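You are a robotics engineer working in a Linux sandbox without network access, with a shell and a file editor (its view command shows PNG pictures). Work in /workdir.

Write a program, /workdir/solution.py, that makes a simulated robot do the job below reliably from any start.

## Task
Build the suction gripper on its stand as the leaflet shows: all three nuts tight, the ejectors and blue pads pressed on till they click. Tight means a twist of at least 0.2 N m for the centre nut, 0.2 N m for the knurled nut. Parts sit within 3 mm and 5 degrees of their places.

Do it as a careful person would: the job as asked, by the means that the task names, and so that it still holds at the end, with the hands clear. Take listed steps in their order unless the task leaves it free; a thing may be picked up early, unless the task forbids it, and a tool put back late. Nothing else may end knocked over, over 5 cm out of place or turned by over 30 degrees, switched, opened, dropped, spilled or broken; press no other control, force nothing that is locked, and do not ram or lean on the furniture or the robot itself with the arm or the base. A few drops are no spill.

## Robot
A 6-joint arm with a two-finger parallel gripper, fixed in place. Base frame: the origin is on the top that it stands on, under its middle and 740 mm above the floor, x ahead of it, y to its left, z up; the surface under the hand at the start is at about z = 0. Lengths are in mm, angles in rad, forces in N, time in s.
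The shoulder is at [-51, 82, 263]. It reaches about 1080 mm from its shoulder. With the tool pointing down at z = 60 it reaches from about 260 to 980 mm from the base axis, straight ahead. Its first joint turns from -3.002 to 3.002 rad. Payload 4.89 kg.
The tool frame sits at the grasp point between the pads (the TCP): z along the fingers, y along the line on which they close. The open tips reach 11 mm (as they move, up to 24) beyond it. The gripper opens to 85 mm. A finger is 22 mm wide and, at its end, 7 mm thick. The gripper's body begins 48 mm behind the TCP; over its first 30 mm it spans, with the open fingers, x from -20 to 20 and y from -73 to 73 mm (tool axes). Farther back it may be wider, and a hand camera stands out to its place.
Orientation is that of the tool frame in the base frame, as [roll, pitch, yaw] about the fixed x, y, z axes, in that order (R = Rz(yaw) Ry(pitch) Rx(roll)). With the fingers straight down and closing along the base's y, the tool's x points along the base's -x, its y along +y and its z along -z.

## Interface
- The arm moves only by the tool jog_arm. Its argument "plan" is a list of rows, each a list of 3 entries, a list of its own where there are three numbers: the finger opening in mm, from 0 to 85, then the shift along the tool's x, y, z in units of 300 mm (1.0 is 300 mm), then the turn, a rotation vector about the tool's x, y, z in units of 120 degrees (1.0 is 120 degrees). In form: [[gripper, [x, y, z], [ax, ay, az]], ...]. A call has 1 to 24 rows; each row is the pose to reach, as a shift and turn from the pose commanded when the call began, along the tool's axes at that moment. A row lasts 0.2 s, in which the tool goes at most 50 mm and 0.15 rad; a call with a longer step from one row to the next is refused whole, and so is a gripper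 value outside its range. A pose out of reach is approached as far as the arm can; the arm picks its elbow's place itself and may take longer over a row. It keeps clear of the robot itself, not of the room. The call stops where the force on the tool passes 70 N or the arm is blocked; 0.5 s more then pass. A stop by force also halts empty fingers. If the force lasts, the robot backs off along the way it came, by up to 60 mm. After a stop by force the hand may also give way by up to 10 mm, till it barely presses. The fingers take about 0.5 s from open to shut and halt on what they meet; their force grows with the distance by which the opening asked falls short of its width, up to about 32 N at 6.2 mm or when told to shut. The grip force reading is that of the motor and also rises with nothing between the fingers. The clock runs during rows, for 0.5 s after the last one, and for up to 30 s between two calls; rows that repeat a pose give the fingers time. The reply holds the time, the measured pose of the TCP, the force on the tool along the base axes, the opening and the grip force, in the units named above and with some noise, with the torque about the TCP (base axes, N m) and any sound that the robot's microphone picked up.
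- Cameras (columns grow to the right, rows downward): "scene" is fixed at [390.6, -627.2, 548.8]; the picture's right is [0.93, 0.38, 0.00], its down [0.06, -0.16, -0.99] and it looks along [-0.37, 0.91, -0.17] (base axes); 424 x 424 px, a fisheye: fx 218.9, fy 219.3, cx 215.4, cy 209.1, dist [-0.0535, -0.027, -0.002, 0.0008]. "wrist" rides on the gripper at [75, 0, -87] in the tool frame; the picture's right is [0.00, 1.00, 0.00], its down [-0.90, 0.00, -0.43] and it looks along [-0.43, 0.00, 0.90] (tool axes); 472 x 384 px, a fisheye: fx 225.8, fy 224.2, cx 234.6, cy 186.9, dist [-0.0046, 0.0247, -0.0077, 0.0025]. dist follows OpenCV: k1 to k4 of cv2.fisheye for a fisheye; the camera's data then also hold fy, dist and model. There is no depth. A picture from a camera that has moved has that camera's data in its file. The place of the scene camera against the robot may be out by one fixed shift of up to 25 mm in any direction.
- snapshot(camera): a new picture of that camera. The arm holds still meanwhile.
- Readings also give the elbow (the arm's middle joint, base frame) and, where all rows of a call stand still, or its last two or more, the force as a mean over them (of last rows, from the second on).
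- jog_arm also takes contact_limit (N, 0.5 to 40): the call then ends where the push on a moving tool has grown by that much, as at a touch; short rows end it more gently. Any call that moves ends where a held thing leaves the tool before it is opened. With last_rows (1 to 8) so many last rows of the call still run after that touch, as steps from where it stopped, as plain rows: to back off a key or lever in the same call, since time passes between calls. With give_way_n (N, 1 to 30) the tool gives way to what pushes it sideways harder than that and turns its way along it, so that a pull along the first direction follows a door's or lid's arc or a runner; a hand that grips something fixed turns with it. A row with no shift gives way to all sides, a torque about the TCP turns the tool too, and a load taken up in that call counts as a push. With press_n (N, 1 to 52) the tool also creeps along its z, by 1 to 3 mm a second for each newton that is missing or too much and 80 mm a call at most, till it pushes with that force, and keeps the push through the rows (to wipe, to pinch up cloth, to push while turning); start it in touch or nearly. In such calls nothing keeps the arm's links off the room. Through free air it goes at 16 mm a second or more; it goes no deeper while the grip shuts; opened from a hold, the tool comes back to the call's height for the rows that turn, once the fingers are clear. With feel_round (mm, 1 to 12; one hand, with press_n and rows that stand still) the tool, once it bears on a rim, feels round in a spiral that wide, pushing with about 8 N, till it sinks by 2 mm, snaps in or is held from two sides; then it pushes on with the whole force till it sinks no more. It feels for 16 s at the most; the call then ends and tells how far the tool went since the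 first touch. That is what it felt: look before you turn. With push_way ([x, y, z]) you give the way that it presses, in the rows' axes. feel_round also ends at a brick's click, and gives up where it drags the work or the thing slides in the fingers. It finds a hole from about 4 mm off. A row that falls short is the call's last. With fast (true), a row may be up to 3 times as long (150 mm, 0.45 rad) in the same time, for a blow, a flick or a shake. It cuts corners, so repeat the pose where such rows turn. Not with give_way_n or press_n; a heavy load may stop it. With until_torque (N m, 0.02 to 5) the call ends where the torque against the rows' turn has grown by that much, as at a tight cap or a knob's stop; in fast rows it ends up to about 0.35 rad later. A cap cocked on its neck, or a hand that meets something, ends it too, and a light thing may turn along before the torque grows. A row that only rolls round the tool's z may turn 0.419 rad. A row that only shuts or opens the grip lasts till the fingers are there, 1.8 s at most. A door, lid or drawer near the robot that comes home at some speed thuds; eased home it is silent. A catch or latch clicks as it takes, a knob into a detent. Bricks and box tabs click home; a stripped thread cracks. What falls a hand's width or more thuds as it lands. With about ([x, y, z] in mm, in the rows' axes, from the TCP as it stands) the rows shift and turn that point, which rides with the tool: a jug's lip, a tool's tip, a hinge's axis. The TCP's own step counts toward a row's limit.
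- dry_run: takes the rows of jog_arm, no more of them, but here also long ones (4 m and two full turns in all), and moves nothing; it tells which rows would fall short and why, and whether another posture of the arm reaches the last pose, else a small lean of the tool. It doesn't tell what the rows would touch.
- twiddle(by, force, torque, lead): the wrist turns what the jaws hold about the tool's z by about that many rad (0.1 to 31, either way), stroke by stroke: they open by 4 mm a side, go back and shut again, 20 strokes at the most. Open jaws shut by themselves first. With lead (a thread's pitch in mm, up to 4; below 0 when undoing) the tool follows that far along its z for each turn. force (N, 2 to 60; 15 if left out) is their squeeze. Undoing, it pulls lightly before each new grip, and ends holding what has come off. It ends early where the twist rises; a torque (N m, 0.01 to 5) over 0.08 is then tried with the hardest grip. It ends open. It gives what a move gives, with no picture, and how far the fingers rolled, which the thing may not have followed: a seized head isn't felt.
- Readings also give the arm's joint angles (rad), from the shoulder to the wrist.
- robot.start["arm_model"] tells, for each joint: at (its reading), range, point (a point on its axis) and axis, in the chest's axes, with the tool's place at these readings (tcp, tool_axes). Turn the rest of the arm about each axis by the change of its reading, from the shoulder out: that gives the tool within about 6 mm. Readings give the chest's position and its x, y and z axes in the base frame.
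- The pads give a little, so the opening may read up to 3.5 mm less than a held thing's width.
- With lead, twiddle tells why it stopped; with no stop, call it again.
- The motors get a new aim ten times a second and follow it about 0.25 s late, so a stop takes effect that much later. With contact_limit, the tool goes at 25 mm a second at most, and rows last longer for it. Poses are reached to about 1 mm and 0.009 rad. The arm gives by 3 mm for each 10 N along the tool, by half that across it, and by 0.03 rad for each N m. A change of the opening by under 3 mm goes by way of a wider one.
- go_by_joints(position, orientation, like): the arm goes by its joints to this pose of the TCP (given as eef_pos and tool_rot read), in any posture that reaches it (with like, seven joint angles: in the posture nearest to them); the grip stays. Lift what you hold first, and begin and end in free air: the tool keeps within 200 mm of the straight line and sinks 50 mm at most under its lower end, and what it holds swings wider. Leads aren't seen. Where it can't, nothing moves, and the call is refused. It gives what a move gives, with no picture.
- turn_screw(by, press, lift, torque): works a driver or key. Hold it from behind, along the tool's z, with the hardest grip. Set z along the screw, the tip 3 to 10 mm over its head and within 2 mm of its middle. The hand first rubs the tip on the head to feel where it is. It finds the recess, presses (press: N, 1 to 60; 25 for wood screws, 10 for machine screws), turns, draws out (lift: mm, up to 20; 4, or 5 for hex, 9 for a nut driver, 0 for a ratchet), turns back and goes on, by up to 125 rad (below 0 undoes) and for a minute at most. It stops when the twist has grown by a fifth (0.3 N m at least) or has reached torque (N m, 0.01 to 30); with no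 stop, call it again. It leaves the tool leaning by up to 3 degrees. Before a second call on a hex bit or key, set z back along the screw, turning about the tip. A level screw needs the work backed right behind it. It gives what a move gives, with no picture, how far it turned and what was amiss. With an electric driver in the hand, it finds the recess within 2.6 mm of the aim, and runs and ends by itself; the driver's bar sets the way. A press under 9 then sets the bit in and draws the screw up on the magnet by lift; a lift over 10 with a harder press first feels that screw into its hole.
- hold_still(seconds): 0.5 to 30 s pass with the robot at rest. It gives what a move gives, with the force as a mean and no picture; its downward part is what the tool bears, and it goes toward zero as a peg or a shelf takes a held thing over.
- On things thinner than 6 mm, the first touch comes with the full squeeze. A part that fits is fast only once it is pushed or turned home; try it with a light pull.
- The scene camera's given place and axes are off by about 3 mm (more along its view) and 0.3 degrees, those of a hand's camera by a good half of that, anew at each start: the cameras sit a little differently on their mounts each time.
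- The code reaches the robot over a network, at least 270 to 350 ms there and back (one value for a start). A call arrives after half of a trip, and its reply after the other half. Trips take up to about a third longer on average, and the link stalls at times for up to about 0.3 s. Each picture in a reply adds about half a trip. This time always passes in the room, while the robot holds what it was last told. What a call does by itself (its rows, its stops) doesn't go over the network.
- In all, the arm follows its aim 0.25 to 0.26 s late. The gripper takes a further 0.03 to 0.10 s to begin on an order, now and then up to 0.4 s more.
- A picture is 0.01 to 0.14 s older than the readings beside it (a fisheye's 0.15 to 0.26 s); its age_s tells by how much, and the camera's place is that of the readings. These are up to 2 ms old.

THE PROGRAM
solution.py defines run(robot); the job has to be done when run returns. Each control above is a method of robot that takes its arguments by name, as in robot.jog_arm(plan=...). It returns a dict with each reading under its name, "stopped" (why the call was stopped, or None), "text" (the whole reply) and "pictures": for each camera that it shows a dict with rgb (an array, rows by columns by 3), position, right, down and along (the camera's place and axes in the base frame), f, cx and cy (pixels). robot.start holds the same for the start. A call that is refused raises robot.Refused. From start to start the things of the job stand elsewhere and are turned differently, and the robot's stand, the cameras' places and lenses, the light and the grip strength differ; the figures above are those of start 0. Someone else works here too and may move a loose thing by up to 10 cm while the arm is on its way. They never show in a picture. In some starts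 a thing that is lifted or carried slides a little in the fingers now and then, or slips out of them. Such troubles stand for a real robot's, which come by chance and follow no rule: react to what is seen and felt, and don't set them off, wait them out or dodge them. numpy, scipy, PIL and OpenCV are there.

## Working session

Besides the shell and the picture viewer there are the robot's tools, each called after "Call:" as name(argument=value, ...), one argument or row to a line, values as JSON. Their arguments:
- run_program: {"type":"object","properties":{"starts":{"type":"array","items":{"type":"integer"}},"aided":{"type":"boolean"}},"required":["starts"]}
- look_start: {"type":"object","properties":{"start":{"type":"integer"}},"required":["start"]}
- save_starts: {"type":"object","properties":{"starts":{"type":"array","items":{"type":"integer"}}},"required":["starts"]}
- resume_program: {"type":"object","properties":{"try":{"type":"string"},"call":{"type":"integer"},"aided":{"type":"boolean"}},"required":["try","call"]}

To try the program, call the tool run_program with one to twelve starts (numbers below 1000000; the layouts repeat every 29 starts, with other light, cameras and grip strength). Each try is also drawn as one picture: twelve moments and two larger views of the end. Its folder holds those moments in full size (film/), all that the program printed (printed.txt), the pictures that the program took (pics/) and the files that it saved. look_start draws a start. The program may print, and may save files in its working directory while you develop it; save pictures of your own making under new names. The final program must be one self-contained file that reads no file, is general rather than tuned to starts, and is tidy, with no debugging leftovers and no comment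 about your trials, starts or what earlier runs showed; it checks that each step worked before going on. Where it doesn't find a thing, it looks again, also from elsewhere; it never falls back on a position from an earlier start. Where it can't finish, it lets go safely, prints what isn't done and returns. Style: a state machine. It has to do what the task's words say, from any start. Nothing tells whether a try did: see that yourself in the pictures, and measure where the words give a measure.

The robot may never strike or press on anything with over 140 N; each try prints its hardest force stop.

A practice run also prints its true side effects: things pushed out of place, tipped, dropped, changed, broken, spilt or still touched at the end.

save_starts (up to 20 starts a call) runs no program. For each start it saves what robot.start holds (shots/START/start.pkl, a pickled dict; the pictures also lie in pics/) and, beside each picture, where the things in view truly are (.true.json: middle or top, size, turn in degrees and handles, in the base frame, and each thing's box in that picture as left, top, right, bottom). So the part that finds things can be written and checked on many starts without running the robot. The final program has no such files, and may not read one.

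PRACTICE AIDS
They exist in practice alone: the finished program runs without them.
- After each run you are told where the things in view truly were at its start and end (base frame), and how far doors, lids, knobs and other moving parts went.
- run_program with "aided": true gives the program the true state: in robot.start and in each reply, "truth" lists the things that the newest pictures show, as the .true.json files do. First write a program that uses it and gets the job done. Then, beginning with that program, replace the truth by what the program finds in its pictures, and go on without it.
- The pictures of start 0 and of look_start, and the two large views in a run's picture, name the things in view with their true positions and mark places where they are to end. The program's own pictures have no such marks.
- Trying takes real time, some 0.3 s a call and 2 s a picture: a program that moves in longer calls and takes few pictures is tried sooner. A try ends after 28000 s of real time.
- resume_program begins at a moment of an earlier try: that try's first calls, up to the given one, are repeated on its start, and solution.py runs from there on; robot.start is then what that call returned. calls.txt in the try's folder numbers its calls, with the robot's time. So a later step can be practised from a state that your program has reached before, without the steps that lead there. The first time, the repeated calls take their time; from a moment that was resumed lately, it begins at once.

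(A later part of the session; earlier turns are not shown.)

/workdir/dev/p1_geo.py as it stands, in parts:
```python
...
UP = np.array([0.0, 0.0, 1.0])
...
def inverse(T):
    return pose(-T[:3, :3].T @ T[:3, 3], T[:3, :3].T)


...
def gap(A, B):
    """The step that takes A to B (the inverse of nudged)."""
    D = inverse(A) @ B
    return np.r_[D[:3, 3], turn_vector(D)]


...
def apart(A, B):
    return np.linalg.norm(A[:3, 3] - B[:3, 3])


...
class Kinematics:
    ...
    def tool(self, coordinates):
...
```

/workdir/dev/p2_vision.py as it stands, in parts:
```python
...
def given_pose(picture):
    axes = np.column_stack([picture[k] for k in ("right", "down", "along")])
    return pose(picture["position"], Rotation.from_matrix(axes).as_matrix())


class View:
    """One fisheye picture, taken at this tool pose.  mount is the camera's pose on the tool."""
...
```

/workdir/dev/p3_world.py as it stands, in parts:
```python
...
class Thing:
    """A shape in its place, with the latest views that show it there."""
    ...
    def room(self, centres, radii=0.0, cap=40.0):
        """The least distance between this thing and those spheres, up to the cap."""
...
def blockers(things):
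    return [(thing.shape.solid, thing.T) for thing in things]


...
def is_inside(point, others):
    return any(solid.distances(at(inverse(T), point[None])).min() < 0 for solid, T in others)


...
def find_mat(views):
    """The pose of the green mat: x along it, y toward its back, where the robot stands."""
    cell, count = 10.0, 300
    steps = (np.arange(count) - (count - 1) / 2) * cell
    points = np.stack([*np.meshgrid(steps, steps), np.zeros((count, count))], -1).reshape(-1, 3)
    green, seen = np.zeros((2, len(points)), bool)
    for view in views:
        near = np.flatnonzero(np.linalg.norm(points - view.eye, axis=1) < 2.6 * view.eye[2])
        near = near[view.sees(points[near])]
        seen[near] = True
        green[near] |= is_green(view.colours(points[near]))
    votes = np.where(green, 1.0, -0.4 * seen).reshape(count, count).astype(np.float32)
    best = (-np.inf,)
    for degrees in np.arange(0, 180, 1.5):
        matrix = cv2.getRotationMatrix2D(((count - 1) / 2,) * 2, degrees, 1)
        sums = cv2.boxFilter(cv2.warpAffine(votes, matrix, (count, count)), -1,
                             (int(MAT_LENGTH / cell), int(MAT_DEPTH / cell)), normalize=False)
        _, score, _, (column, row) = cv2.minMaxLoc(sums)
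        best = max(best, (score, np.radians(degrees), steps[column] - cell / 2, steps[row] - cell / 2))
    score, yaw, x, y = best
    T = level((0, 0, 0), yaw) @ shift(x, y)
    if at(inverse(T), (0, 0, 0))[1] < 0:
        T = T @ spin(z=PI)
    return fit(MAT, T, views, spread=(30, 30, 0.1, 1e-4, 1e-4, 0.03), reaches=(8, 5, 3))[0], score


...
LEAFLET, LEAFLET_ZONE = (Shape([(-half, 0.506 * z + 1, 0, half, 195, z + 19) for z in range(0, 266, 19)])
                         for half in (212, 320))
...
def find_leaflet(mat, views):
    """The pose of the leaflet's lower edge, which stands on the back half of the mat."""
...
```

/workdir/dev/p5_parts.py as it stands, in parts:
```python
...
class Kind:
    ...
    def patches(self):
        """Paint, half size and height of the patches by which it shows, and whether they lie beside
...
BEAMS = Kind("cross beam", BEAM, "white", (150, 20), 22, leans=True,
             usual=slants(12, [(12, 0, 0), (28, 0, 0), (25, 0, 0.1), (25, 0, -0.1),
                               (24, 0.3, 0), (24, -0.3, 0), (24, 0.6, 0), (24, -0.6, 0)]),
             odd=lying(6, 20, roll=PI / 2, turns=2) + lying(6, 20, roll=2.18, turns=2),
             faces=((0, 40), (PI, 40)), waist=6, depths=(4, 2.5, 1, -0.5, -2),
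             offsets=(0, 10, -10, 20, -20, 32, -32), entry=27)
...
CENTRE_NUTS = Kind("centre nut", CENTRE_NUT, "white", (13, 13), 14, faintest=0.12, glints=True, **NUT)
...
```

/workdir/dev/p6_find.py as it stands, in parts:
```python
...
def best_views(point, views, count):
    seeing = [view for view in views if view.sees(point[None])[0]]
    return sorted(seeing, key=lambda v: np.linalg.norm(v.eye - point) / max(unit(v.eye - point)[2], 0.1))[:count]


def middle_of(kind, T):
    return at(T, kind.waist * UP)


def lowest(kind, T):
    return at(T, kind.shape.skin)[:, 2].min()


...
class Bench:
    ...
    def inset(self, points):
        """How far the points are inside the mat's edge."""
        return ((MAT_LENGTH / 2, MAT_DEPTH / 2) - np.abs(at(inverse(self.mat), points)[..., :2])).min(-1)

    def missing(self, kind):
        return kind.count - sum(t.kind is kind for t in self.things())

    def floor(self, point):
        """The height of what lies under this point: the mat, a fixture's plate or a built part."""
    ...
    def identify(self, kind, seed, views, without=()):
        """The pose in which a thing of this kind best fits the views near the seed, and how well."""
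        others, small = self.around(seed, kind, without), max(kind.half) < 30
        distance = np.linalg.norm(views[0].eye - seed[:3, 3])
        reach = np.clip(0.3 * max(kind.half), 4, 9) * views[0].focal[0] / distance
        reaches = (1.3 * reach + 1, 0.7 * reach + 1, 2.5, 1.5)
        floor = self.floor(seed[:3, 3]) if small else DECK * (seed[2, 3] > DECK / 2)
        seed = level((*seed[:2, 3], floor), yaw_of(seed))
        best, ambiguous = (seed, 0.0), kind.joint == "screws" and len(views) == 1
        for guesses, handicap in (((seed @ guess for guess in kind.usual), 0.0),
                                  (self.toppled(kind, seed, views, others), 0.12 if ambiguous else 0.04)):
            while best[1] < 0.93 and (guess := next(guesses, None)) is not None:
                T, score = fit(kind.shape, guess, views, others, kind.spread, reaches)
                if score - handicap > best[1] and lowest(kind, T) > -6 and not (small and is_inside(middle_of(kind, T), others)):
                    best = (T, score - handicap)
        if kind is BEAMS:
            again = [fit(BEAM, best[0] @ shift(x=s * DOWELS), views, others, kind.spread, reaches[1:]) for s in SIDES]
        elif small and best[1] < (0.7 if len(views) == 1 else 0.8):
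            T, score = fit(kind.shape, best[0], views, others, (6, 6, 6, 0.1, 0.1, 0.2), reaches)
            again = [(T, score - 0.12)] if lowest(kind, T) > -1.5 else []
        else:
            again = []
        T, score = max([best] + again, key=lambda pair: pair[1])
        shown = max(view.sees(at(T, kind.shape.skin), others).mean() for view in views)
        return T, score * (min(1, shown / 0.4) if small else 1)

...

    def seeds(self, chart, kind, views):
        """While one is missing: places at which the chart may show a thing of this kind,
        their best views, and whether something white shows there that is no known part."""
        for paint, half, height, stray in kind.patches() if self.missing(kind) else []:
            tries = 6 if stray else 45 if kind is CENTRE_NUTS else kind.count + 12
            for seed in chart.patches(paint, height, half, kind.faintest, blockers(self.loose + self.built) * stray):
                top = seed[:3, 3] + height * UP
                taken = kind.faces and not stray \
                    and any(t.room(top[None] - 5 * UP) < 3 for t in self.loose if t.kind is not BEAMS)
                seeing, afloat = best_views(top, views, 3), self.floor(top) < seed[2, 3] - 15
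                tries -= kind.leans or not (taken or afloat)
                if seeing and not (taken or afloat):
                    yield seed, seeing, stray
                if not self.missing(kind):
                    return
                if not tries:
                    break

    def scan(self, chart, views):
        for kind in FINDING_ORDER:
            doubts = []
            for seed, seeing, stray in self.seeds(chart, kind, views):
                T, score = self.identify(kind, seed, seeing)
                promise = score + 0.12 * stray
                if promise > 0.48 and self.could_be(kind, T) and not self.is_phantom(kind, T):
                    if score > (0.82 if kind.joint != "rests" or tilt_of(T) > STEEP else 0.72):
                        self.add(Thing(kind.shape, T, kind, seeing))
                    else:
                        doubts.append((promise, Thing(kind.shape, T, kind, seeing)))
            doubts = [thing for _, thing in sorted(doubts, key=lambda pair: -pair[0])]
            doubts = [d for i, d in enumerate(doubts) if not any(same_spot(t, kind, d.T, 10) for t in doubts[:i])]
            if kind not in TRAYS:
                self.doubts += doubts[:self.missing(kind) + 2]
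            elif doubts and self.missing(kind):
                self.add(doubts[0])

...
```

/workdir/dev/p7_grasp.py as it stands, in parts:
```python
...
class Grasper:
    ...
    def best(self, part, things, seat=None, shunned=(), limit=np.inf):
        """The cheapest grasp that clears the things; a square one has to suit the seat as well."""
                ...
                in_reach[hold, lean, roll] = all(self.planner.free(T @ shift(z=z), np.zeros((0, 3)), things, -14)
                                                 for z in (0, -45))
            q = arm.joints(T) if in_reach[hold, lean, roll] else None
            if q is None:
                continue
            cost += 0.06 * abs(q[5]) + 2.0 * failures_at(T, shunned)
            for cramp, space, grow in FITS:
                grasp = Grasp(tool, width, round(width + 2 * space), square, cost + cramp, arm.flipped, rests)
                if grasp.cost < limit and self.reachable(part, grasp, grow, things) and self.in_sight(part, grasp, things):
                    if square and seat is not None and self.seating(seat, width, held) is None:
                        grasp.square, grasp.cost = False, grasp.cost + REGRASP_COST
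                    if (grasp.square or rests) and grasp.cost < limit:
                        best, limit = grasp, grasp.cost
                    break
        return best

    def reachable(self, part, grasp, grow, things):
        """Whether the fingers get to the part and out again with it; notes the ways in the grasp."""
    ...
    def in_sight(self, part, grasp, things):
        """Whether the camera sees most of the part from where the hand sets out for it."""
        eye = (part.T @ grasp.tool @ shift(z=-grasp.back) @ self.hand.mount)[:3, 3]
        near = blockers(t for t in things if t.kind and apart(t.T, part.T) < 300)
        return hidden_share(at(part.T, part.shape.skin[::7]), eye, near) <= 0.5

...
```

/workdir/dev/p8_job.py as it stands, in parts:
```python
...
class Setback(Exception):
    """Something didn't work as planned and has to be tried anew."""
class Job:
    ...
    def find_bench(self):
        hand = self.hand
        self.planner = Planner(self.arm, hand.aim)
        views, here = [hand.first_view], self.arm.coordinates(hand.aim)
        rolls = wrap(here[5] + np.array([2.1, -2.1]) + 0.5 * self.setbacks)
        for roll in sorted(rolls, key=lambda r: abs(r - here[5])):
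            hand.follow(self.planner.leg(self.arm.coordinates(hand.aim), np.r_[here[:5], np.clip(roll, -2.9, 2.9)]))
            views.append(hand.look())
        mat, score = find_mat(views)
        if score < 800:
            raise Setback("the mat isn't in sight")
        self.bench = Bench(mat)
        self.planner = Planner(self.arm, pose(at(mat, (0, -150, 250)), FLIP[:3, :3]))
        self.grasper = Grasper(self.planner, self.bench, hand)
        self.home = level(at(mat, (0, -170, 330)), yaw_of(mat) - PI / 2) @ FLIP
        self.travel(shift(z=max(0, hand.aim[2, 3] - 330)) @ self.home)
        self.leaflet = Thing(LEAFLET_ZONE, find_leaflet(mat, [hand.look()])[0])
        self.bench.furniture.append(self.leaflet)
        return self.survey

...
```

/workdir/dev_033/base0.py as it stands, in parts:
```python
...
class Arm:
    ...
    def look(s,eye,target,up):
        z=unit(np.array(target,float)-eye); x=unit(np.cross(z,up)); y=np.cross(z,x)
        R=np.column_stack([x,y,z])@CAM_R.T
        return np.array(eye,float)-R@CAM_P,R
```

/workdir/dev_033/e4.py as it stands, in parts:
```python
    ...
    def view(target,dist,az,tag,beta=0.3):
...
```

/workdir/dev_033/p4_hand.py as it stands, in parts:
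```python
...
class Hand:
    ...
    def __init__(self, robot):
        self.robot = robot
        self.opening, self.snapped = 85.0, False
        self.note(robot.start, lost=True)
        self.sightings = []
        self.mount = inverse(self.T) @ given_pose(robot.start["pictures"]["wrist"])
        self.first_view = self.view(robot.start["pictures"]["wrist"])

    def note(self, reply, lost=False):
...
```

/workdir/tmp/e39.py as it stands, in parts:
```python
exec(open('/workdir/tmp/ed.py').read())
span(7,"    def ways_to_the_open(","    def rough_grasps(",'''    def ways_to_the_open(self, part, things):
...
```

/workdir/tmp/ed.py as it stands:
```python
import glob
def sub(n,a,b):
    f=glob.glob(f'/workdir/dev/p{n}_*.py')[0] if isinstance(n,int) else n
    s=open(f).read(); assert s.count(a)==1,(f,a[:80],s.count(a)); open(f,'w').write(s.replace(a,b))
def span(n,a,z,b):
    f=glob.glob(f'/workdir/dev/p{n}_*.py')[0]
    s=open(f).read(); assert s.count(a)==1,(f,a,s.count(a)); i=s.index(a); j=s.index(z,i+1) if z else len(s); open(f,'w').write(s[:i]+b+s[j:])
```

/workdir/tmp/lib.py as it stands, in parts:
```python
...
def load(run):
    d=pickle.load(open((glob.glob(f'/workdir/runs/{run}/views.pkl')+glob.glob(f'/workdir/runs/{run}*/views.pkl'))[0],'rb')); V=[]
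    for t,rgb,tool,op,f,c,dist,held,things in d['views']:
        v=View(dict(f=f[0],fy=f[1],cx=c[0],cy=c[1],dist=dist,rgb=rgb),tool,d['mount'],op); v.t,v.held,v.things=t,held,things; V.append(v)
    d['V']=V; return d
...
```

View /workdir/tmp/a.png

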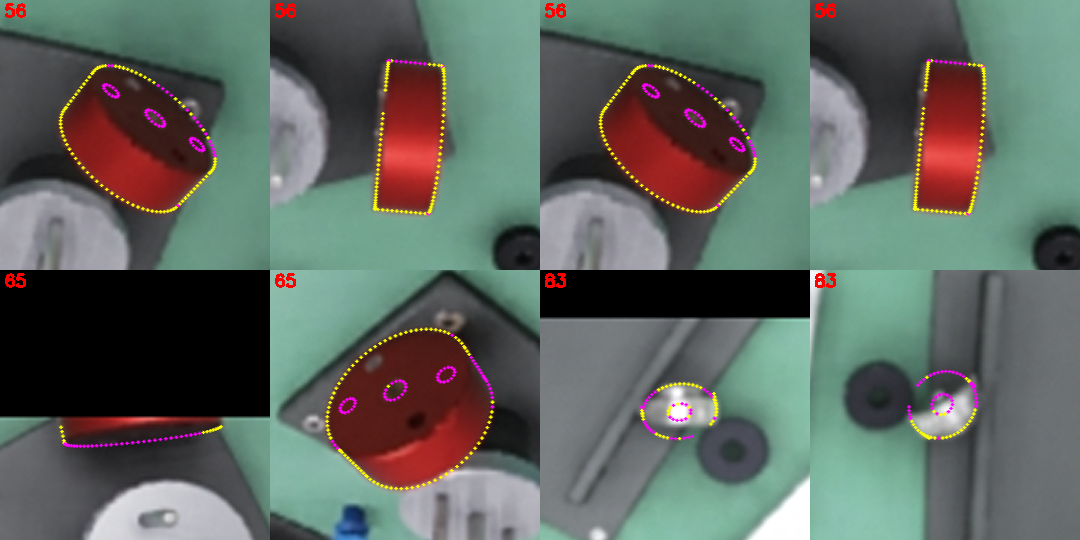

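```bash
cd /workdir && cat > tmp/e.py <<'E'
exec(open('/workdir/tmp/ed.py').read())
sub(6,"""                if score - handicap > best[1] and lowest(kind, T) > -6 and not (small and is_inside(middle_of(kind, T), others)):
""","""                sunk = lowest(kind, T) < -6 or small and is_inside(middle_of(kind, T), others)
                if score - handicap > best[1] and not sunk:
""")
sub(7,"""                if grasp.cost < limit and self.reachable(part, grasp, grow, things) and self.in_sight(part, grasp, things):
""","""                if grasp.cost < limit and self.reachable(part, grasp, grow, things) \\
                        and self.in_sight(part, grasp, things):
""")
span(6,"    def seeds(self","    def scan(self",'''    def seeds(self, chart, kind, views):
        """While one is missing: places at which the chart may show a thing of this kind,
        their best views, and whether something white shows there that is no known thing."""
        for paint, half, height, stray in kind.patches() if self.missing(kind) else []:
            tries = 6 if stray else 45 if kind is CENTRE_NUTS else kind.count + 12
            known = blockers(self.loose + self.built + self.furniture[2:]) if stray else ()
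            for seed in chart.patches(paint, height, half, kind.faintest, known):
                top = seed[:3, 3] + height * UP
                taken = self.inset(top) < 30 if stray else \\
                    kind.faces and any(t.room(top[None] - 5 * UP) < 3 for t in self.loose if t.kind is not BEAMS)
                seeing, afloat = best_views(top, views, 3), self.floor(top) < seed[2, 3] - 15
                tries -= kind.leans or not (taken or afloat)
                if seeing and not (taken or afloat):
                    yield seed, seeing, stray
                if not self.missing(kind):
                    return
                if not tries:
                    break

''')
sub(3,"        _, score, _, (column, row) = cv2.minMaxLoc(sums)\n","        _, score, _, (column, row) = cv2.minMaxLoc(sums + 0.02 * cv2.blur(sums, (121, 1)))     # centres a tie\n")
sub(8,"views, here = [hand.first_view], self","views, here = [hand.look()], self")
sub(8,"        self.leaflet = Thing(LEAFLET_ZONE, find_leaflet(mat, [hand.look()])[0])\n",'''        views.append(hand.look())
        if apart(find_mat(views)[0], mat) > 30:
            raise Setback("the views of the mat don't agree")
        self.leaflet = Thing(LEAFLET_ZONE, find_leaflet(mat, views[-1:])[0])
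''')
sub(4,'''        self.first_view = self.view(robot.start["pictures"]["wrist"])\n''','')
E
python3 tmp/e.py; awk 'length>120' dev/p[1-8]_*.py
cat > tmp/q2.py <<'E'
exec(open('/workdir/tmp/lib.py').read())
for R in sorted(glob.glob('/workdir/runs/03[34]_*')):
    d=load(R.split('/')[-1]); p=json.load(open(R+'/pics/000_wrist.json')); p['rgb']=cv2.imread(R+'/pics/000_wrist.png')[:,:,::-1].copy(); v0=View(p,given_pose(p)@inverse(NOM),NOM,85)
    M,s=find_mat([v0]+d['V'][:2]); M2,s2=find_mat([v0]+d['V'][:3]); M3,s3=find_mat([v0]+d['V'][:14]); M4,s4=find_mat(d['V'][2:3])
    print(R[-12:],round(s),gap(M3,M)[:2].round(),gap(M3,M2)[:2].round(),'home only',gap(M3,M4)[:2].round(),round(v0.tool[2,3]))
E
OMP_NUM_THREADS=1 python3 tmp/q2.py | cut -c1-160 & sed -i '/^d=load(.034_start884/,$d' tmp/q.py; OMP_NUM_THREADS=1 python3 tmp/q.py > tmp/o.txt; wait; cut -c1-150 tmp/o.txt
```

```text
033_start583 3789 [-4. -0.] [-0. -2.] home only [ 3. -3.] 380
033_start588 3321 [ 2. -0.] [-6. -2.] home only [   6. -282.] 357
033_start591 2465 [-3. -2.] [-2. -3.] home only [ 2. -3.] 325
033_start592 3119 [-6. -4.] [-6. -3.] home only [-1. -3.] 316
033_start593 3826 [-5.  1.] [-4. -1.] home only [-3. -4.] 468
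033_start597 3935 [-4. -0.] [-6. -2.] home only [-7. -3.] 344
033_start599 3791 [-14.  -3.] [-12.  -3.] home only [-7. -4.] 321
033_start600 2350 [ -9. -12.] [ -7. -11.] home only [-4. -1.] 332
033_start604 3487 [-14.  -4.] [-13.  -2.] home only [ -24. -259.] 325
033_start605 3920 [-3.  4.] [-3.  3.] home only [ -10. -263.] 387
033_start606 4546 [3. 0.] [-1. -2.] home only [  -0. -224.] 386
033_start608 3862 [-3.  1.] [-6. -2.] home only [-10.  -3.] 337
034_start870 3389 [-11.   4.] [-8.  3.] home only [-6. -3.] 332
034_start871 3012 [-1. -2.] [-1. -2.] home only [ 0. -2.] 347
034_start872 4407 [-7. -0.] [-7. -2.] home only [-8. -3.] 349
034_start874 3267 [-4. -2.] [-1. -4.] home only [ 1. -4.] 344
034_start875 3345 [-8.  3.] [-8. -2.] home only [-9. -3.] 303
034_start876 3469 [-4.  3.] [-5. -2.] home only [-7. -3.] 283
034_start877 3446 [-6.  2.] [-6.  1.] home only [-5. -4.] 355
034_start879 3329 [-8.  0.] [-7. -2.] home only [-7. -3.] 286
034_start880 4374 [-9. -0.] [-6. -1.] home only [-3. -3.] 352
034_start884 2178 [-455.    5.] [-450.    2.] home only [-14.   3.] 258
034_start885 4277 [-11.  -2.] [-9. -2.] home only [-7. -2.] 334
034_start886 3791 [-7.  0.] [-6. -1.] home only [-5. -2.] 354
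034_start879 56
  seed [499.64 212.41   0.05] False 0.6261434232006614 [493.75 205.45  36.89] 91.77668299848942 True
  seed [469.58 217.69   0.05] False 0.6261729825182939 [493.75 205.44  36.9 ] 91.77781648289869 True
034_start879 65
  seed [497.87 210.64   0.05] False 0.4587024199856944 [494.79 205.53  37.5 ] 90.00000010814799 True
034_start872 54
    stray [314.68 189.33   0.14]
  seed [314.68 189.33   0.14] True 0.5113069666216256 [313.61 197.17  17.8 ] 89.99999966997684 True
034_start872 59
    stray [231.79 609.25   0.14]
    stray [312.16 204.33   0.14]
  seed [312.16 204.33   0.14] True 0.4434781673285225 [308.91 203.49  12.3 ] 35.33081324128955 False
    stray [319.4  494.33   0.14]
    stray [-106.18 1126.44    0.14]
    stray [312.18 186.83   0.14]
  seed [312.18 186.83   0.14] True 0.44103031782070123 [308.91 203.6   12.2 ] 35.15907806073091 False
    stray [319.29 609.33   0.14]
034_start872 83
  seed [312.17 199.33   0.14] False 0.4785685055843449 [310.88 199.45  16.3 ] 41.25296154846809 True
    stray [312.17 201.83   0.14]
  seed [312.17 201.83   0.14] True 0.4783546812240956 [310.89 199.45  16.3 ] 41.25296153738681 True
    stray [319.29 609.33   0.14]
    stray [319.4  491.83   0.14]
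    stray [236.79 609.26   0.14]
    stray [304.15 764.32   0.14]
```

```bash
cd /workdir && ls && wc -l dev/*.py && cat mk.sh && ls -d runs/* 2>/dev/null | tail -5; ls
```

```text
__pycache__
dev
dev_026
dev_029
dev_030
dev_031
dev_033
mk.sh
pics
runs
shots
solution.py
start0
tmp
    39 dev/base0.py
    53 dev/dbg.py
    14 dev/e1.py
    14 dev/e10.py
    22 dev/e11.py
    22 dev/e12.py
    14 dev/e2.py
    24 dev/e3.py
    45 dev/e4.py
    48 dev/e5.py
    61 dev/e6.py
    67 dev/e7.py
    68 dev/e8.py
    21 dev/e9.py
   103 dev/fault.py
   286 dev/p1_geo.py
   308 dev/p2_vision.py
   236 dev/p3_world.py
   117 dev/p4_hand.py
   211 dev/p5_parts.py
   272 dev/p6_find.py
   277 dev/p7_grasp.py
   733 dev/p8_job.py
  3055 total
#!/bin/bash
cd /workdir; cat dev/p[1-8]_*.py "$@" > solution.py; python3 -m py_compile solution.py; date
runs/034_start879
runs/034_start880
runs/034_start884
runs/034_start885
runs/034_start886
__pycache__
dev
dev_026
dev_029
dev_030
dev_031
dev_033
mk.sh
pics
runs
shots
solution.py
start0
tmp
```

```bash
cd /workdir && cat dev/p8_job.py
```

```text
# ------------------------------------------------------------------- the job

PITCH, TORQUE = 1.25, 0.38
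SETBACKS, MOVES, SWEEPS = 20, 30, 5
TIPS = (0, 0.15, -0.15, 0.4, -0.4, 0.7, -0.7)       # by how much a part may have tipped in the fingers
HAND_LANE = Shape([(-55, -70, -320, 105, 70, 0)])   # the room that the hand needs behind a grasp


class Setback(Exception):
    """Something didn't work as planned and has to be tried anew."""


class Job:
    """A state machine: each state is a method that returns the next one."""

    def __init__(self, robot):
        self.hand, self.arm = Hand(robot), Kinematics(robot.start)
        self.seats, self.seat = [], None
        self.part = self.grasp = self.spot = self.held = None
        self.hints, self.missed, self.shunned, self.bad_spots, self.lane = [], [], [], [], []
        self.aside, self.setbacks, self.first_width = False, 0, 0.0

    def run(self):
        state = self.find_bench
        while state is not None:
            try:
                state = state()
            except (Setback, self.hand.robot.Refused) as setback:
                self.say(f"{state.__name__}: {setback}")
                state = self.after_setback(state)

    def say(self, text):
        print(f"{self.hand.reply['time_s']:7.1f} s  {text}")

    def after_setback(self, state):
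        counter = self.seat or self
        counter.setbacks += 1
        if state == self.finish:
            return None
        if counter.setbacks > SETBACKS + 4 * (self.held is not None):
            return self.finish
        return state if self.seat is None else self.recover

    # ---- moving and looking

    def riding(self):
        """Points that move with the tool."""
        if self.held is None:
            return np.vstack([gripper_points(w)[::3] for w in {round(self.hand.width), round(self.hand.opening)}])
        return np.vstack([gripper_points(round(self.grasp.width))[::3], at(self.held, self.part.shape.skin[::2])])

    def way_to(self, T):
        hazard = None if self.held is None else self.drop_hazard
        return self.planner.way(self.hand.aim, T, self.riding(), self.bench.obstacles(), hazard)

    def drop_hazard(self, T):
        """A part that falls from high up bounces far, and near the edge it may go over."""
        middle = middle_of(self.part.kind, T @ self.held)
        return np.exp(-self.bench.inset(middle) / (10 + 0.45 * abs(middle[2]))) + abs(middle[2]) / 4000

    def travel(self, T, way=None):
        way = way or self.way_to(T)
        if way is None:
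            self.rise(50)
            way = self.way_to(T)
        if way is None:
            raise Setback("there is no free way")
        stop = self.hand.follow(way)
        self.check_hold()
        if stop:
            raise Setback(stop)

    def take_posture(self, flipped):
        """Flips the wrist or turns it back, with the tool held out level."""
        hand, arm = self.hand, self.arm
        if arm.flipped == flipped:
            return
        for pan in self.planner.home[0] + np.array([0, -0.3, 0.3, -0.6, 0.6, -0.9, 0.9]):
            before, after = (arm.tool((pan, 300, 190, PI / 2, s * (0.45 if flipped else -0.45), 0.5)) for s in (1, -1))
            points, things = self.riding(), self.bench.obstacles()
            with arm.posture(flipped):
                roomy = self.planner.free(after, points, things, 39)
            way = roomy and self.planner.free(before, points, things, 39) and self.way_to(before)
            if way:
                self.travel(before, way)
                hand.swing(after, np.multiply(hand.reply["joint angles"], (1, 1, 1, 1, 1, -1, 1)))
                arm.flipped = hand.reply["joint angles"][5] < 0
                break
        if arm.flipped != flipped:
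            raise Setback("there is no room to flip the wrist")

    def rise(self, distance):
        """Backs out, upward or along the tool, whichever has more room."""
        start, points, things = self.hand.aim, self.riding(), self.bench.obstacles()
        inward = -unit((start[:3, 3] - self.arm.hub) * (1, 1, 0))
        best = (-np.inf, start)
        for bonus, way in ((1, -start[:3, 2]), (0, UP), (-2, unit(UP + inward)), (-2, unit(UP - inward))):
            rooms = [self.planner.rooms(shift(*f * distance * way) @ start, points, things) for f in (0.2, 0.5, 1)]
            if all(room is not None for room in rooms):
                score = bonus + sum(min(room.min(), 4) for room in rooms)
                best = max(best, (score, shift(*distance * way) @ start), key=lambda pair: pair[0])
        self.hand.line(best[1], 12)

    def look_at(self, target, distance, azimuth, slant=0.3):
        """A view of the target from about that side and slant, or None if there is none to be had."""
        sight = self.hand.mount[:3, 3] + distance * np.array([-np.sin(0.3), 0, np.cos(0.3)])
        wanted, options = heading(azimuth) * np.sin(slant) + UP * np.cos(slant), []
        for i, lean, side in itertools.product(range(-6, 6), (0, 0.2, -0.2, 0.4, -0.4, 0.6, -0.6), (0, 0.3, -0.3)):
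            T = spin(z=azimuth + i * PI / 6) @ FLIP @ spin(y=lean) @ spin(x=side)
            T = pose(target - T[:3, :3] @ sight, T[:3, :3])
            miss = np.linalg.norm(unit((T @ self.hand.mount)[:3, 3] - target) - wanted)
            options.append((3 * miss + 0.5 * abs(lean) + 0.7 * abs(side) + 0.03 * abs(i), len(options), T))
        points, things = self.riding(), self.bench.obstacles()
        for _, _, T in sorted(options):
            way = self.planner.free(T, points, things, TRAVEL_ROOM) and self.way_to(T)
            if way:
                self.travel(T, way)
                return self.hand.look()
        return None

    def look_round(self, target, distance, azimuths, slant=0.3):
        views = [self.look_at(target, distance, azimuth, slant) for azimuth in azimuths]
        return [view for view in views if view is not None]

    def clear_views(self, place, distance, without=()):
        """Two views of the place from different sides, with as little in the way as can be."""
        solids = blockers(self.bench.things(without) + self.bench.furniture)
        points, options, views = place + np.array([heading(i * PI / 3) for i in range(6)]) * 18, [], []
        for azimuth, slant in itertools.product(np.arange(12) * PI / 6, (0.45, 0.75, 1.0)):
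            eye = place + distance * (heading(azimuth) * np.sin(slant) + UP * np.cos(slant))
            detour = np.linalg.norm(eye - self.hand.T[:3, 3])
            options.append((3 * hidden_share(points, eye, solids) + slant + detour / 2000, azimuth, slant))
        for _ in range(4):
            if len(views) < 2 and options:
                _, azimuth, slant = min(options)
                views += self.look_round(place, distance, [azimuth], slant)
                options = [option for option in options if abs(wrap(option[1] - azimuth)) > 1.0]
        return views

    def sweep(self, turn_number):
        """Views of the whole working part of the mat; each sweep looks from other places."""
        mat, step = self.bench.mat, (0, 70, -70)[turn_number % 3]
        places = [(x + step, -40 + step / 2, -PI / 2) for x in (-420, -200, 20, 240, 440)] \
            + [(x + step, -240, PI / 2) for x in (440, 240, 20, -200, -420)]
        return [view for x, y, side in places for view in
                self.look_round(at(mat, (x, y, 0)), 330, [yaw_of(mat) + side + step / 70], 0.3 + abs(step) / 300)]

    # ---- holding

    def check_hold(self):
        hand, stop = self.hand, self.hand.reply.get("stopped") or ""
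        if self.held is not None and (hand.width < self.grasp.width - 7 or "left the tool" in stop):
            T, self.held = hand.T @ self.held, None
            hand.grip(self.grasp.opening)
            if self.part.kind is self.seat.kind and np.linalg.norm(gap(self.seat.goal, T)[:2]) < 12:
                self.mark_seated()
            else:
                self.hints.insert(0, T[:3, 3] * (1, 1, 0))
            raise Setback(f"the {self.part.kind.name} slipped out of the fingers")

    def mark_seated(self):
        self.seat.part, self.part.T = self.part, self.seat.goal
        self.bench.built.append(self.part)

    def measure_hold(self, lifted=True):
        """Measures the part in the fingers.  One picture can't tell a small part's depth from its
        side shift: till it is lifted the depth is known, and from then on it is taken to slide down."""
        self.check_hold()
        view, kind = self.hand.look(), self.part.kind
        T = view.tool @ self.held
        pivot = pose(middle_of(kind, T), view.tool[:3, :3])
        others = blockers(t for t in self.bench.things() if apart(t.T, T) < 200)

        def best_fit(play, guesses):
            starts = (pivot @ shift(z=z) @ spin(y=tip) @ inverse(pivot) @ T for z, tip in guesses)
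            fits = (fit(kind.shape, start, [view], others, play, (6, 4, 2, 1.5), pivot) for start in starts)
            return max(fits, key=lambda pair: pair[1])

        play = (FIXED, 0.5, 5, FIXED, FIXED, 0.03) if lifted else (3, 0.5, FIXED, FIXED, FIXED, 0.03)
        found, score = best_fit(play, [(0, 0)])
        if score < 0.55 and view.colours(pivot[:3, 3]).max() < 70:
            view.gain = 2.5
            found, score = best_fit(play, [(0, 0)])
        if kind.leans or lifted and self.grasp.square and score < 0.6:
            guesses = [(0, 0)] if score > 0.75 else itertools.product((0, 4, 8), TIPS)
            play = (5, 0.5, 5, 0.1, 0.1, 0.05) if kind.leans else (0.1, 0.5, 5, FIXED, 0.1, 0.05)
            other, better = best_fit(play, guesses)
            slid = np.linalg.norm(gap(T, other) / (5, 5, 4, 0.12, 0.12, 0.12)) > 1
            if better > score - 0.02 if kind.leans else slid and better > score + 0.2:
                found, score = other, better
        if score > 0.35:
            self.held = inverse(view.tool) @ found
        return view, score

    def holds_square(self):
        """Whether the part sits in the fingers well enough to be put on."""
        slant = np.arccos(np.clip(-self.held[2, 2], -1, 1))
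        depth = tip_reach(self.grasp.width) - middle_of(self.part.kind, self.held)[2]
        return self.grasp.square and slant < 0.12 and depth > self.part.kind.depths[-1] - 1.5 \
            and abs(self.hand.width - self.first_width) < 2.5

    def let_go(self, extra=9.0):
        self.held = None
        self.hand.grip(self.grasp.width + extra)

    def ghosts(self, kind):
        """The parts that will be built before the last one of this kind is taken."""
        last = max(i for i, seat in enumerate(self.seats) if seat.kind is kind)
        return [Thing(seat.kind.shape, seat.T, seat.kind) for seat in self.seats[:last] if seat.part is None]

    # ---- states: getting to know the bench

    def find_bench(self):
        hand = self.hand
        self.planner = Planner(self.arm, hand.aim)
        views, here = [hand.look()], self.arm.coordinates(hand.aim)
        rolls = wrap(here[5] + np.array([2.1, -2.1]) + 0.5 * self.setbacks)
        for roll in sorted(rolls, key=lambda r: abs(r - here[5])):
            hand.follow(self.planner.leg(self.arm.coordinates(hand.aim), np.r_[here[:5], np.clip(roll, -2.9, 2.9)]))
            views.append(hand.look())
        mat, score = find_mat(views)
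        if score < 800:
            raise Setback("the mat isn't in sight")
        self.bench = Bench(mat)
        self.planner = Planner(self.arm, pose(at(mat, (0, -150, 250)), FLIP[:3, :3]))
        self.grasper = Grasper(self.planner, self.bench, hand)
        self.home = level(at(mat, (0, -170, 330)), yaw_of(mat) - PI / 2) @ FLIP
        self.travel(shift(z=max(0, hand.aim[2, 3] - 330)) @ self.home)
        views.append(hand.look())
        if apart(find_mat(views)[0], mat) > 30:
            raise Setback("the views of the mat don't agree")
        self.leaflet = Thing(LEAFLET_ZONE, find_leaflet(mat, views[-1:])[0])
        self.bench.furniture.append(self.leaflet)
        return self.survey

    def survey(self):
        bench, views = self.bench, self.sweep(self.setbacks)
        self.leaflet.T = find_leaflet(bench.mat, best_views(self.leaflet.T[:3, 3], views, 5) or views)[0]
        self.leaflet.shape = LEAFLET
        chart, tries = Chart(bench.mat, views, blockers(bench.furniture)), [(bench.mat, 0.0)]
        for seed in itertools.islice(chart.patches(STANDS.paint, STANDS.height, STANDS.half, 0), 6):
            tries += [bench.identify(STANDS, seed, [view]) for view in best_views(seed[:3, 3], views, 2)]
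        T, score = max(tries, key=lambda pair: pair[1])
        if score < 0.4:
            raise Setback("the stand isn't in sight")
        target, yaw = at(T, 40 * UP), yaw_of(T)
        close = self.look_round(target, 215, yaw + PI / 2 * np.arange(4)) \
            + self.look_round(target, 225, yaw + np.array([-2.3, -0.8]), 0.75)
        self.hand.mount, T, share = calibrate(STAND, T, close + best_views(target, views, 4), self.hand.mount)
        if share < 0.65:
            raise Setback("the camera's views of the stand don't agree")
        for view in views:
            view.remount(self.hand.mount)
        bench.fixtures.append(Thing(STAND, T, STANDS))
        self.seats = leaflet_order(bench.fixtures[0])
        bench.detect(views + close)
        bench.unknown = []
        self.say(f"found {len(bench.loose)} of {len(self.seats)} parts")
        return self.choose

    def search(self):
        """Looks for missing parts, first where they are likely to be."""
        self.take_posture(False)
        if self.hints:
            views = self.clear_views(self.hints.pop(0) + 10 * UP, 270)
        else:
            self.seat.sweeps += 1
            count = sum(seat.sweeps for seat in self.seats)
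            if self.seat.sweeps > SWEEPS:
                self.say(f"the {self.seat.kind.name} is nowhere to be seen")
                return self.finish
            if count % 2 == 0:
                self.bench.phantoms = []
            stand = self.bench.fixtures[0].T
            views = self.sweep(count)
            for i in range(4):
                views += self.look_round(stand[:3, 3], 300, [yaw_of(stand) + 0.8 * count + i * PI / 2], 0.9)
        if views:
            self.bench.detect(views)
        return self.choose

    def inspect(self):
        """Takes a closer look at a part that was only doubtfully seen."""
        self.take_posture(False)
        part = self.bench.doubts.pop(0)
        self.bench.loose.append(part)
        try:
            views = self.clear_views(middle_of(part.kind, part.T), 200 + part.kind.half[0], [part])
        finally:
            self.bench.loose.remove(part)
        self.bench.confirm(part, views, 0.05 * self.seat.sweeps)
        return self.choose

    def check_seat(self):
        """Looks whether a part that went astray has come to rest on the seat's pins."""
        seat, kind = self.seat, self.seat.kind
        seat.checked, T = seat.setbacks, self.seen_at_seat()
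        if T is not None and not any(same_spot(t, kind, T, 17) for t in self.bench.loose):
< truncated lines 301-417 >
...nd.grip(opening)
            part.T = shift(*(hand.T - T)[:2, 3]) @ part.T
        hand.line(hand.aim @ shift(z=-DRAG_BACK), 12)
        self.rise(35)
        self.forget(part)
        self.say(f"dragged the {part.kind.name} toward the open")
        return self.choose

    def forget(self, part):
        self.bench.loose.remove(part)
        self.hints.insert(0, part.T[:3, 3] * (1, 1, 0))

    def fail_grasp(self, T, why):
        """Backs out, and has the part looked for anew: it may have moved, or never have been there."""
        self.shunned.append(T)
        self.hand.line(T @ shift(z=-self.grasp.back), 12)
        self.forget(self.part)
        if sum(apart(S, T) < 25 for S in self.shunned) % 4 == 0:
            self.bench.phantoms.append(self.part)
        raise Setback(why)

    def pick(self):
        hand, part, name = self.hand, self.part, self.part.kind.name
        for _ in range(3):
            self.take_posture(self.grasp.flipped)
            before, hand.opening = part.T, self.grasp.opening
            self.travel(part.T @ self.grasp.tool @ shift(z=-self.grasp.back))
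            if not self.bench.refresh(part, hand.look()) and not any(apart(T, before) < 4 for T in self.missed):
                self.missed.append(before)
                self.forget(part)
                raise Setback(f"the {name} isn't where it was")
            if part.kind.symmetry > 2 and max(tilt_of(before), tilt_of(part.T)) < 0.3:
                part.T = part.T @ spin(z=-gap(before, part.T)[5])
            step, others = gap(before, part.T), self.bench.obstacles([part])
            if np.linalg.norm(step[:3]) < 6 and np.linalg.norm(step[3:]) < 0.15 \
                    and self.grasper.reachable(part, self.grasp, 0.0, others):
                break
            if not self.plan(part, self.aside):
                raise Setback(f"the {name} can't be grasped as it lies")
        else:
            raise Setback(f"the {name} can't be measured steadily")
        grasp = self.grasp
        T, part.views = part.T @ grasp.tool, []
        hand.settle(T @ shift(z=-min(grasp.back, 40)), 1.2)
        if hand.feel(T, 6):
            if apart(hand.T, T) > 2.5:
                self.fail_grasp(T, f"the fingers met something beside the {name}")
            hand.line(hand.aim @ shift(z=-0.8))
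        error = gap(T, hand.T)
        hand.grip(grasp.width - 11)
        if not -4.5 < hand.width - grasp.width < 2.5:
            hand.grip(max(grasp.opening, hand.width + 5))
            self.fail_grasp(T, f"the fingers didn't close on the {name}")
        self.bench.loose.remove(part)
        self.first_width, hand.opening, hand.snapped = hand.width, 0.0, False
        self.held = shift(-error[0], 0, -error[2]) @ inverse(grasp.tool)
        if part.kind.leans:
            self.hints.append(part.T[:3, 3] * (1, 1, 0))
        self.measure_hold(lifted=False)
        start = hand.aim
        for step in grasp.way_out:
            if hand.feel(start @ step, 22, 5.0):
                self.check_hold()
                raise Setback(f"the {name} is caught")
        return self.put_on if self.holds_square() else self.put_aside

    def put_aside(self):
        """Sets the part down where the hand can take it squarely when its turn comes."""
        hand, part = self.hand, self.part
        self.grasp.square = False
        spot = self.free_spot(part, self.grasp, self.held)
        if spot is None:
            as_it_hangs = dataclasses.replace(self.grasp, rests=[pose(R=(FLIP @ self.held)[:3, :3])])
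            spot = self.free_spot(part, as_it_hangs, self.held)
        if spot is None:
            return self.put_back
        self.travel(shift(z=40) @ spot @ inverse(self.held))
        before, (view, _) = self.held, self.measure_hold()
        if np.linalg.norm(gap(before, self.held)[3:]) > 0.1:
            raise Setback(f"the {part.kind.name} has turned in the fingers")
        ground = at(spot, part.shape.skin) * (1, 1, 0)
        ground = ground[view.sees(ground, [(part.shape.solid, view.tool @ self.held)] + blockers(self.bench.things()))]
        if len(ground) > 10 and is_green(view.colours(ground), 20).mean() < 0.7 - 0.2 * len(self.bad_spots):
            self.bad_spots.append(spot)
            raise Setback("the spot isn't bare")
        T = spot @ inverse(self.held)
        touched = hand.feel(shift(z=-5) @ T, 3 + 2 * part.kind.leans)
        self.check_hold()
        if touched and hand.T[2, 3] - T[2, 3] > 7:
            self.bad_spots.append(spot)
            hand.line(shift(z=45) @ T, 12)
            raise Setback("something lies on the spot")
        part.T, part.views = shift(*(hand.T - T)[:2, 3]) @ part.kind.settled(spot), []
        self.let_go(12)
        self.bench.loose.append(part)
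        hand.line(hand.aim @ shift(z=-55), 15)
        if not self.bench.refresh(part, hand.look()) or self.seat.setbacks > 2:
            self.forget(part)
        self.bad_spots = []
        self.say(f"put the {part.kind.name} aside")
        return self.choose

    def put_back(self):
        """Takes the part back the way it came, as far as it will go."""
        hand, grasp = self.hand, self.grasp
        way = [self.part.T @ grasp.tool @ step for step in (*grasp.way_out[::-1], np.eye(4))]
        self.travel(way[0])
        for T in way[1:]:
            if hand.feel(T, 5):
                break
        self.let_go(grasp.opening - grasp.width)
        self.hints.insert(0, self.part.T[:3, 3] * (1, 1, 0))
        self.shunned.append(way[-1])
        hand.line(hand.aim @ shift(z=-grasp.back), 12)
        return self.choose

    # ---- states: putting a part on

    def put_on(self):
        hand, kind = self.hand, self.seat.kind
        goal = self.grasper.seating(self.seat, self.grasp.width, self.held)
        if goal is None:
            return self.put_aside
        self.travel(shift(z=kind.entry + 24) @ goal @ inverse(self.held))
        self.measure_hold()
        if not self.holds_square():
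            return self.put_aside
        hand.settle(shift(z=kind.entry + 4) @ goal @ inverse(self.held), 0.5)
        if not self.lower(goal):
            hand.press(1, 2)
            hand.feel(shift(z=kind.entry + 24 - gap(goal, hand.T @ self.held)[2]) @ hand.aim, 25, 5.0)
            self.check_hold()
            self.grasp.square = self.seat.setbacks % 3 != 2
            raise Setback(f"the {kind.name} didn't go on")
        if kind.joint == "snaps":
            self.snap(goal)
        hand.press(2, 2)
        self.mark_seated()
        self.let_go()
        hand.line(shift(z=55) @ hand.aim, 15)
        return self.fasten

    def lower(self, goal):
        """Works the held part down over its pins; tells whether it went on."""
        hand, kind = self.hand, self.seat.kind
        enough = {"rests": 1.8, "screws": kind.entry - 3.0, "snaps": kind.entry - 2.0}[kind.joint]
        force = 10 if kind.joint == "rests" else 6
        height, stalls = np.inf, 0
        while stalls < 4:
            if stalls % 2:
                hand.press(force, 2, feel_round=3)
            else:
                hand.press(force, 8 if kind.joint == "rests" else 5)
            self.check_hold()
            before, off = height, gap(goal, hand.T @ self.held)
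            height = off[2]
            if np.linalg.norm(off[:2]) > 4.5 or height < -5:
                return False
            if height < enough:
                return True
            if height > before - 1.0:
                self.measure_hold()
                stalls += 1
                if gap(goal, hand.T @ self.held)[2] < enough:
                    return True
        return False

    def snap(self, goal):
        """Presses the held part till it clicks, or till the fingers slide on it."""
        hand = self.hand
        for force, rows, options in ((18, 6, {}), (10, 2, {"feel_round": 3}), (22, 5, {}), (28, 4, {}), (34, 4, {})):
            if not hand.snapped and gap(goal, hand.T @ self.held)[2] > -3.5:
                hand.press(force, rows, **options)
        self.check_hold()

    def fasten(self):
        """Checks the part in its seat, and tightens it or presses it home till it is fast."""
        seat, kind = self.seat, self.seat.kind
        height = self.height_in_seat()
        if kind.joint == "screws":
            self.tighten(height)
            self.measure_built()
        elif not (height < 2.0 if kind.joint == "rests" else self.hand.snapped and height < 3.0 or self.push_home()):
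            self.unseat(seat.goal @ shift(z=max(self.height_in_seat(), 2.0)))
            raise Setback(f"the {kind.name} doesn't go home")
        seat.done, self.shunned, self.missed = True, [], []
        self.say(f"the {kind.name} is on")
        return self.choose

    def unseat(self, T):
        """Takes the seat's part for a loose one at T again, or for a missing one."""
        seat, part = self.seat, self.seat.part
        self.bench.built.remove(part)
        if T is None:
            self.hints.insert(0, seat.goal[:3, 3] * (1, 1, 0))
            seat.checked = seat.setbacks + 1
        else:
            self.bench.loose.append(Thing(part.shape, T, part.kind))
        seat.part = None

    def height_in_seat(self):
        """How high the part stands over its seat; it has to be squarely on its pins."""
        T = self.seen_at_seat()
        if T is None or not self.seat.lined_up(T):
            self.unseat(T)
            raise Setback(f"the {self.seat.kind.name} isn't in its seat")
        return gap(self.seat.goal, T)[2]

    def seen_at_seat(self):
        """The pose of a part on the seat's pins, be it askew, or None."""
        seat, kind = self.seat, self.seat.kind
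        others, views = self.bench.around(seat.goal, kind, [seat.part]), []

        def best_fit(guesses, views, play, reaches):
            fits = (fit(kind.shape, seat.goal @ guess, views, others, play, reaches, seat.goal) for guess in guesses)
            return max(fits, key=lambda pair: pair[1])

        for attempt in range(3):
            view = self.hand.look() if attempt == 0 else \
                self.look_at(at(seat.goal, 15 * UP), 200, yaw_of(seat.goal) + (attempt - 1.5) * PI, 0.6)
            if view is not None:
                views.append(view)
                play = (0.6, 0.6, 6, 0.06, 0.06, 0.02) if attempt else (0.4, 0.4, 6, 0.003, 0.003, 0.02)
                T, score = best_fit((shift(z=z) for z in range(0, int(kind.entry) + 1, 4)), [view], play, (4, 2, 1.5))
                if score > 0.5 and seat.lined_up(T):
                    return T
        askew = (shift(z=z) @ pose(R=turn(tilt * heading(i * PI / 4))) for z in (kind.entry / 2, kind.entry)
                 for tilt in ((0.05, 0.2) if kind.leans else (0.25, 0.55)) for i in range(8))
        T, score = best_fit(askew, views, (10, 10, 10, 0.3, 0.3, 0.3), (9, 6, 3, 1.5))
        return T if score > 0.5 and len(views) > 1 else None

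    def over_seat(self, width, tips):
        """The tool's pose with the tips at that height over the seat, with the least turn from the present one."""
        seat = self.seat
        self.take_posture(seat.flipped)
        poses = [seat.goal @ spin(z=i * PI / 6) @ shift(z=tips + tip_reach(width)) @ FLIP for i in range(12)]
        points, things = gripper_points(round(width) + 10, 2.0), self.bench.obstacles([seat.part])
        poses = [T for T in poses if self.planner.free(shift(z=3) @ T, points, things, 1.0)]
        if not poses:
            raise Setback(f"there is no room over the {seat.kind.name}")
        return min(poses, key=lambda T: np.linalg.norm(gap(self.hand.aim, T)[3:]))

    def tighten(self, height):
        hand, kind = self.hand, self.seat.kind
        width = kind.faces[0][1]
        for attempt in range(6):
            T = self.over_seat(width, max(height, 1.5) + 3.9)
            hand.opening = width + 10
            self.travel(shift(z=40) @ T)
            hand.settle(shift(z=20) @ T, 0.6)
            if hand.feel(T, 6):
                hand.line(shift(z=55) @ T, 15)
                raise Setback(f"the fingers met something beside the {kind.name}")
            reply = hand.twiddle(31, lead=PITCH, torque=TORQUE)
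            hand.opening = max(hand.width, width + 10)
            hand.line(shift(z=55) @ hand.aim, 15)
            height = self.height_in_seat()
            if "torque asked for" in (reply["stopped"] or "") and reply["width"] > width and height < 2 + 0.2 * attempt:
                return
        raise Setback(f"the {kind.name} doesn't come tight")

    def push_home(self):
        """Presses on the part with the shut fingers; tells whether it clicked or was felt to be home."""
        hand, kind = self.hand, self.seat.kind
        top = kind.shape.solid.high[2]
        T = self.over_seat(0, top + kind.entry + 2)
        hand.opening = 0.0
        self.travel(shift(z=25) @ T)
        hand.settle(T, 0.8)
        for force in (10, 20, 28, 36):
            if not hand.snapped:
                hand.press(force, 6)
        height = gap(self.seat.goal, hand.T)[2] - tip_reach(0) - top
        hand.press(2, 2)
        hand.line(shift(z=45) @ hand.aim, 15)
        hand.grip(60)
        return hand.snapped or abs(height) < 1.5

    def measure_built(self):
        """Measures the part that the last nut has fixed: its holes leave it a little play."""
        seat = min((s for s in self.seats if s.kind.leans and s.done),
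                   key=lambda s: np.linalg.norm(middle_of(s.kind, s.T) - self.seat.goal[:3, 3]))
        part, (half_x, half_y), views = seat.part, seat.kind.half, []
        along, reach = (0, 0.6 * half_x) if half_x > half_y else (PI / 2, 0.5 * half_y)
        for side in (along - PI, along):
            views += self.look_round(at(part.T, reach * heading(side) + 15 * UP), 175, [yaw_of(part.T) + side])
        others = self.bench.around(part.T, part.kind, [part])
        T, score = fit(part.shape, part.T, views, others, (1, 1, 0.3, 0.003, 0.003, 0.02))
        if score > 0.5:
            part.T = T

    # ---- states: trouble and the end

    def recover(self):
        """Gets the hand clear, and goes on with the part in it if there is one."""
        points, things = self.riding(), self.bench.obstacles()
        if not self.planner.free(self.hand.aim, points, things, TRAVEL_ROOM) or not self.hand.sure:
            self.rise(35)
        self.check_hold()
        if self.held is None:
            return self.choose
        self.measure_hold()
        return self.put_on if self.holds_square() else self.put_aside

    def finish(self):
        left = [seat.kind.name for seat in self.seats if not seat.done]
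        print("the gripper is built" if self.seats and not left else "not done: " + (", ".join(left) or "everything"))
        if self.held is not None:
            self.put_back()
        if self.seats:
            self.take_posture(False)
            self.travel(self.home)
        return None


def run(robot):
    Job(robot).run()
```

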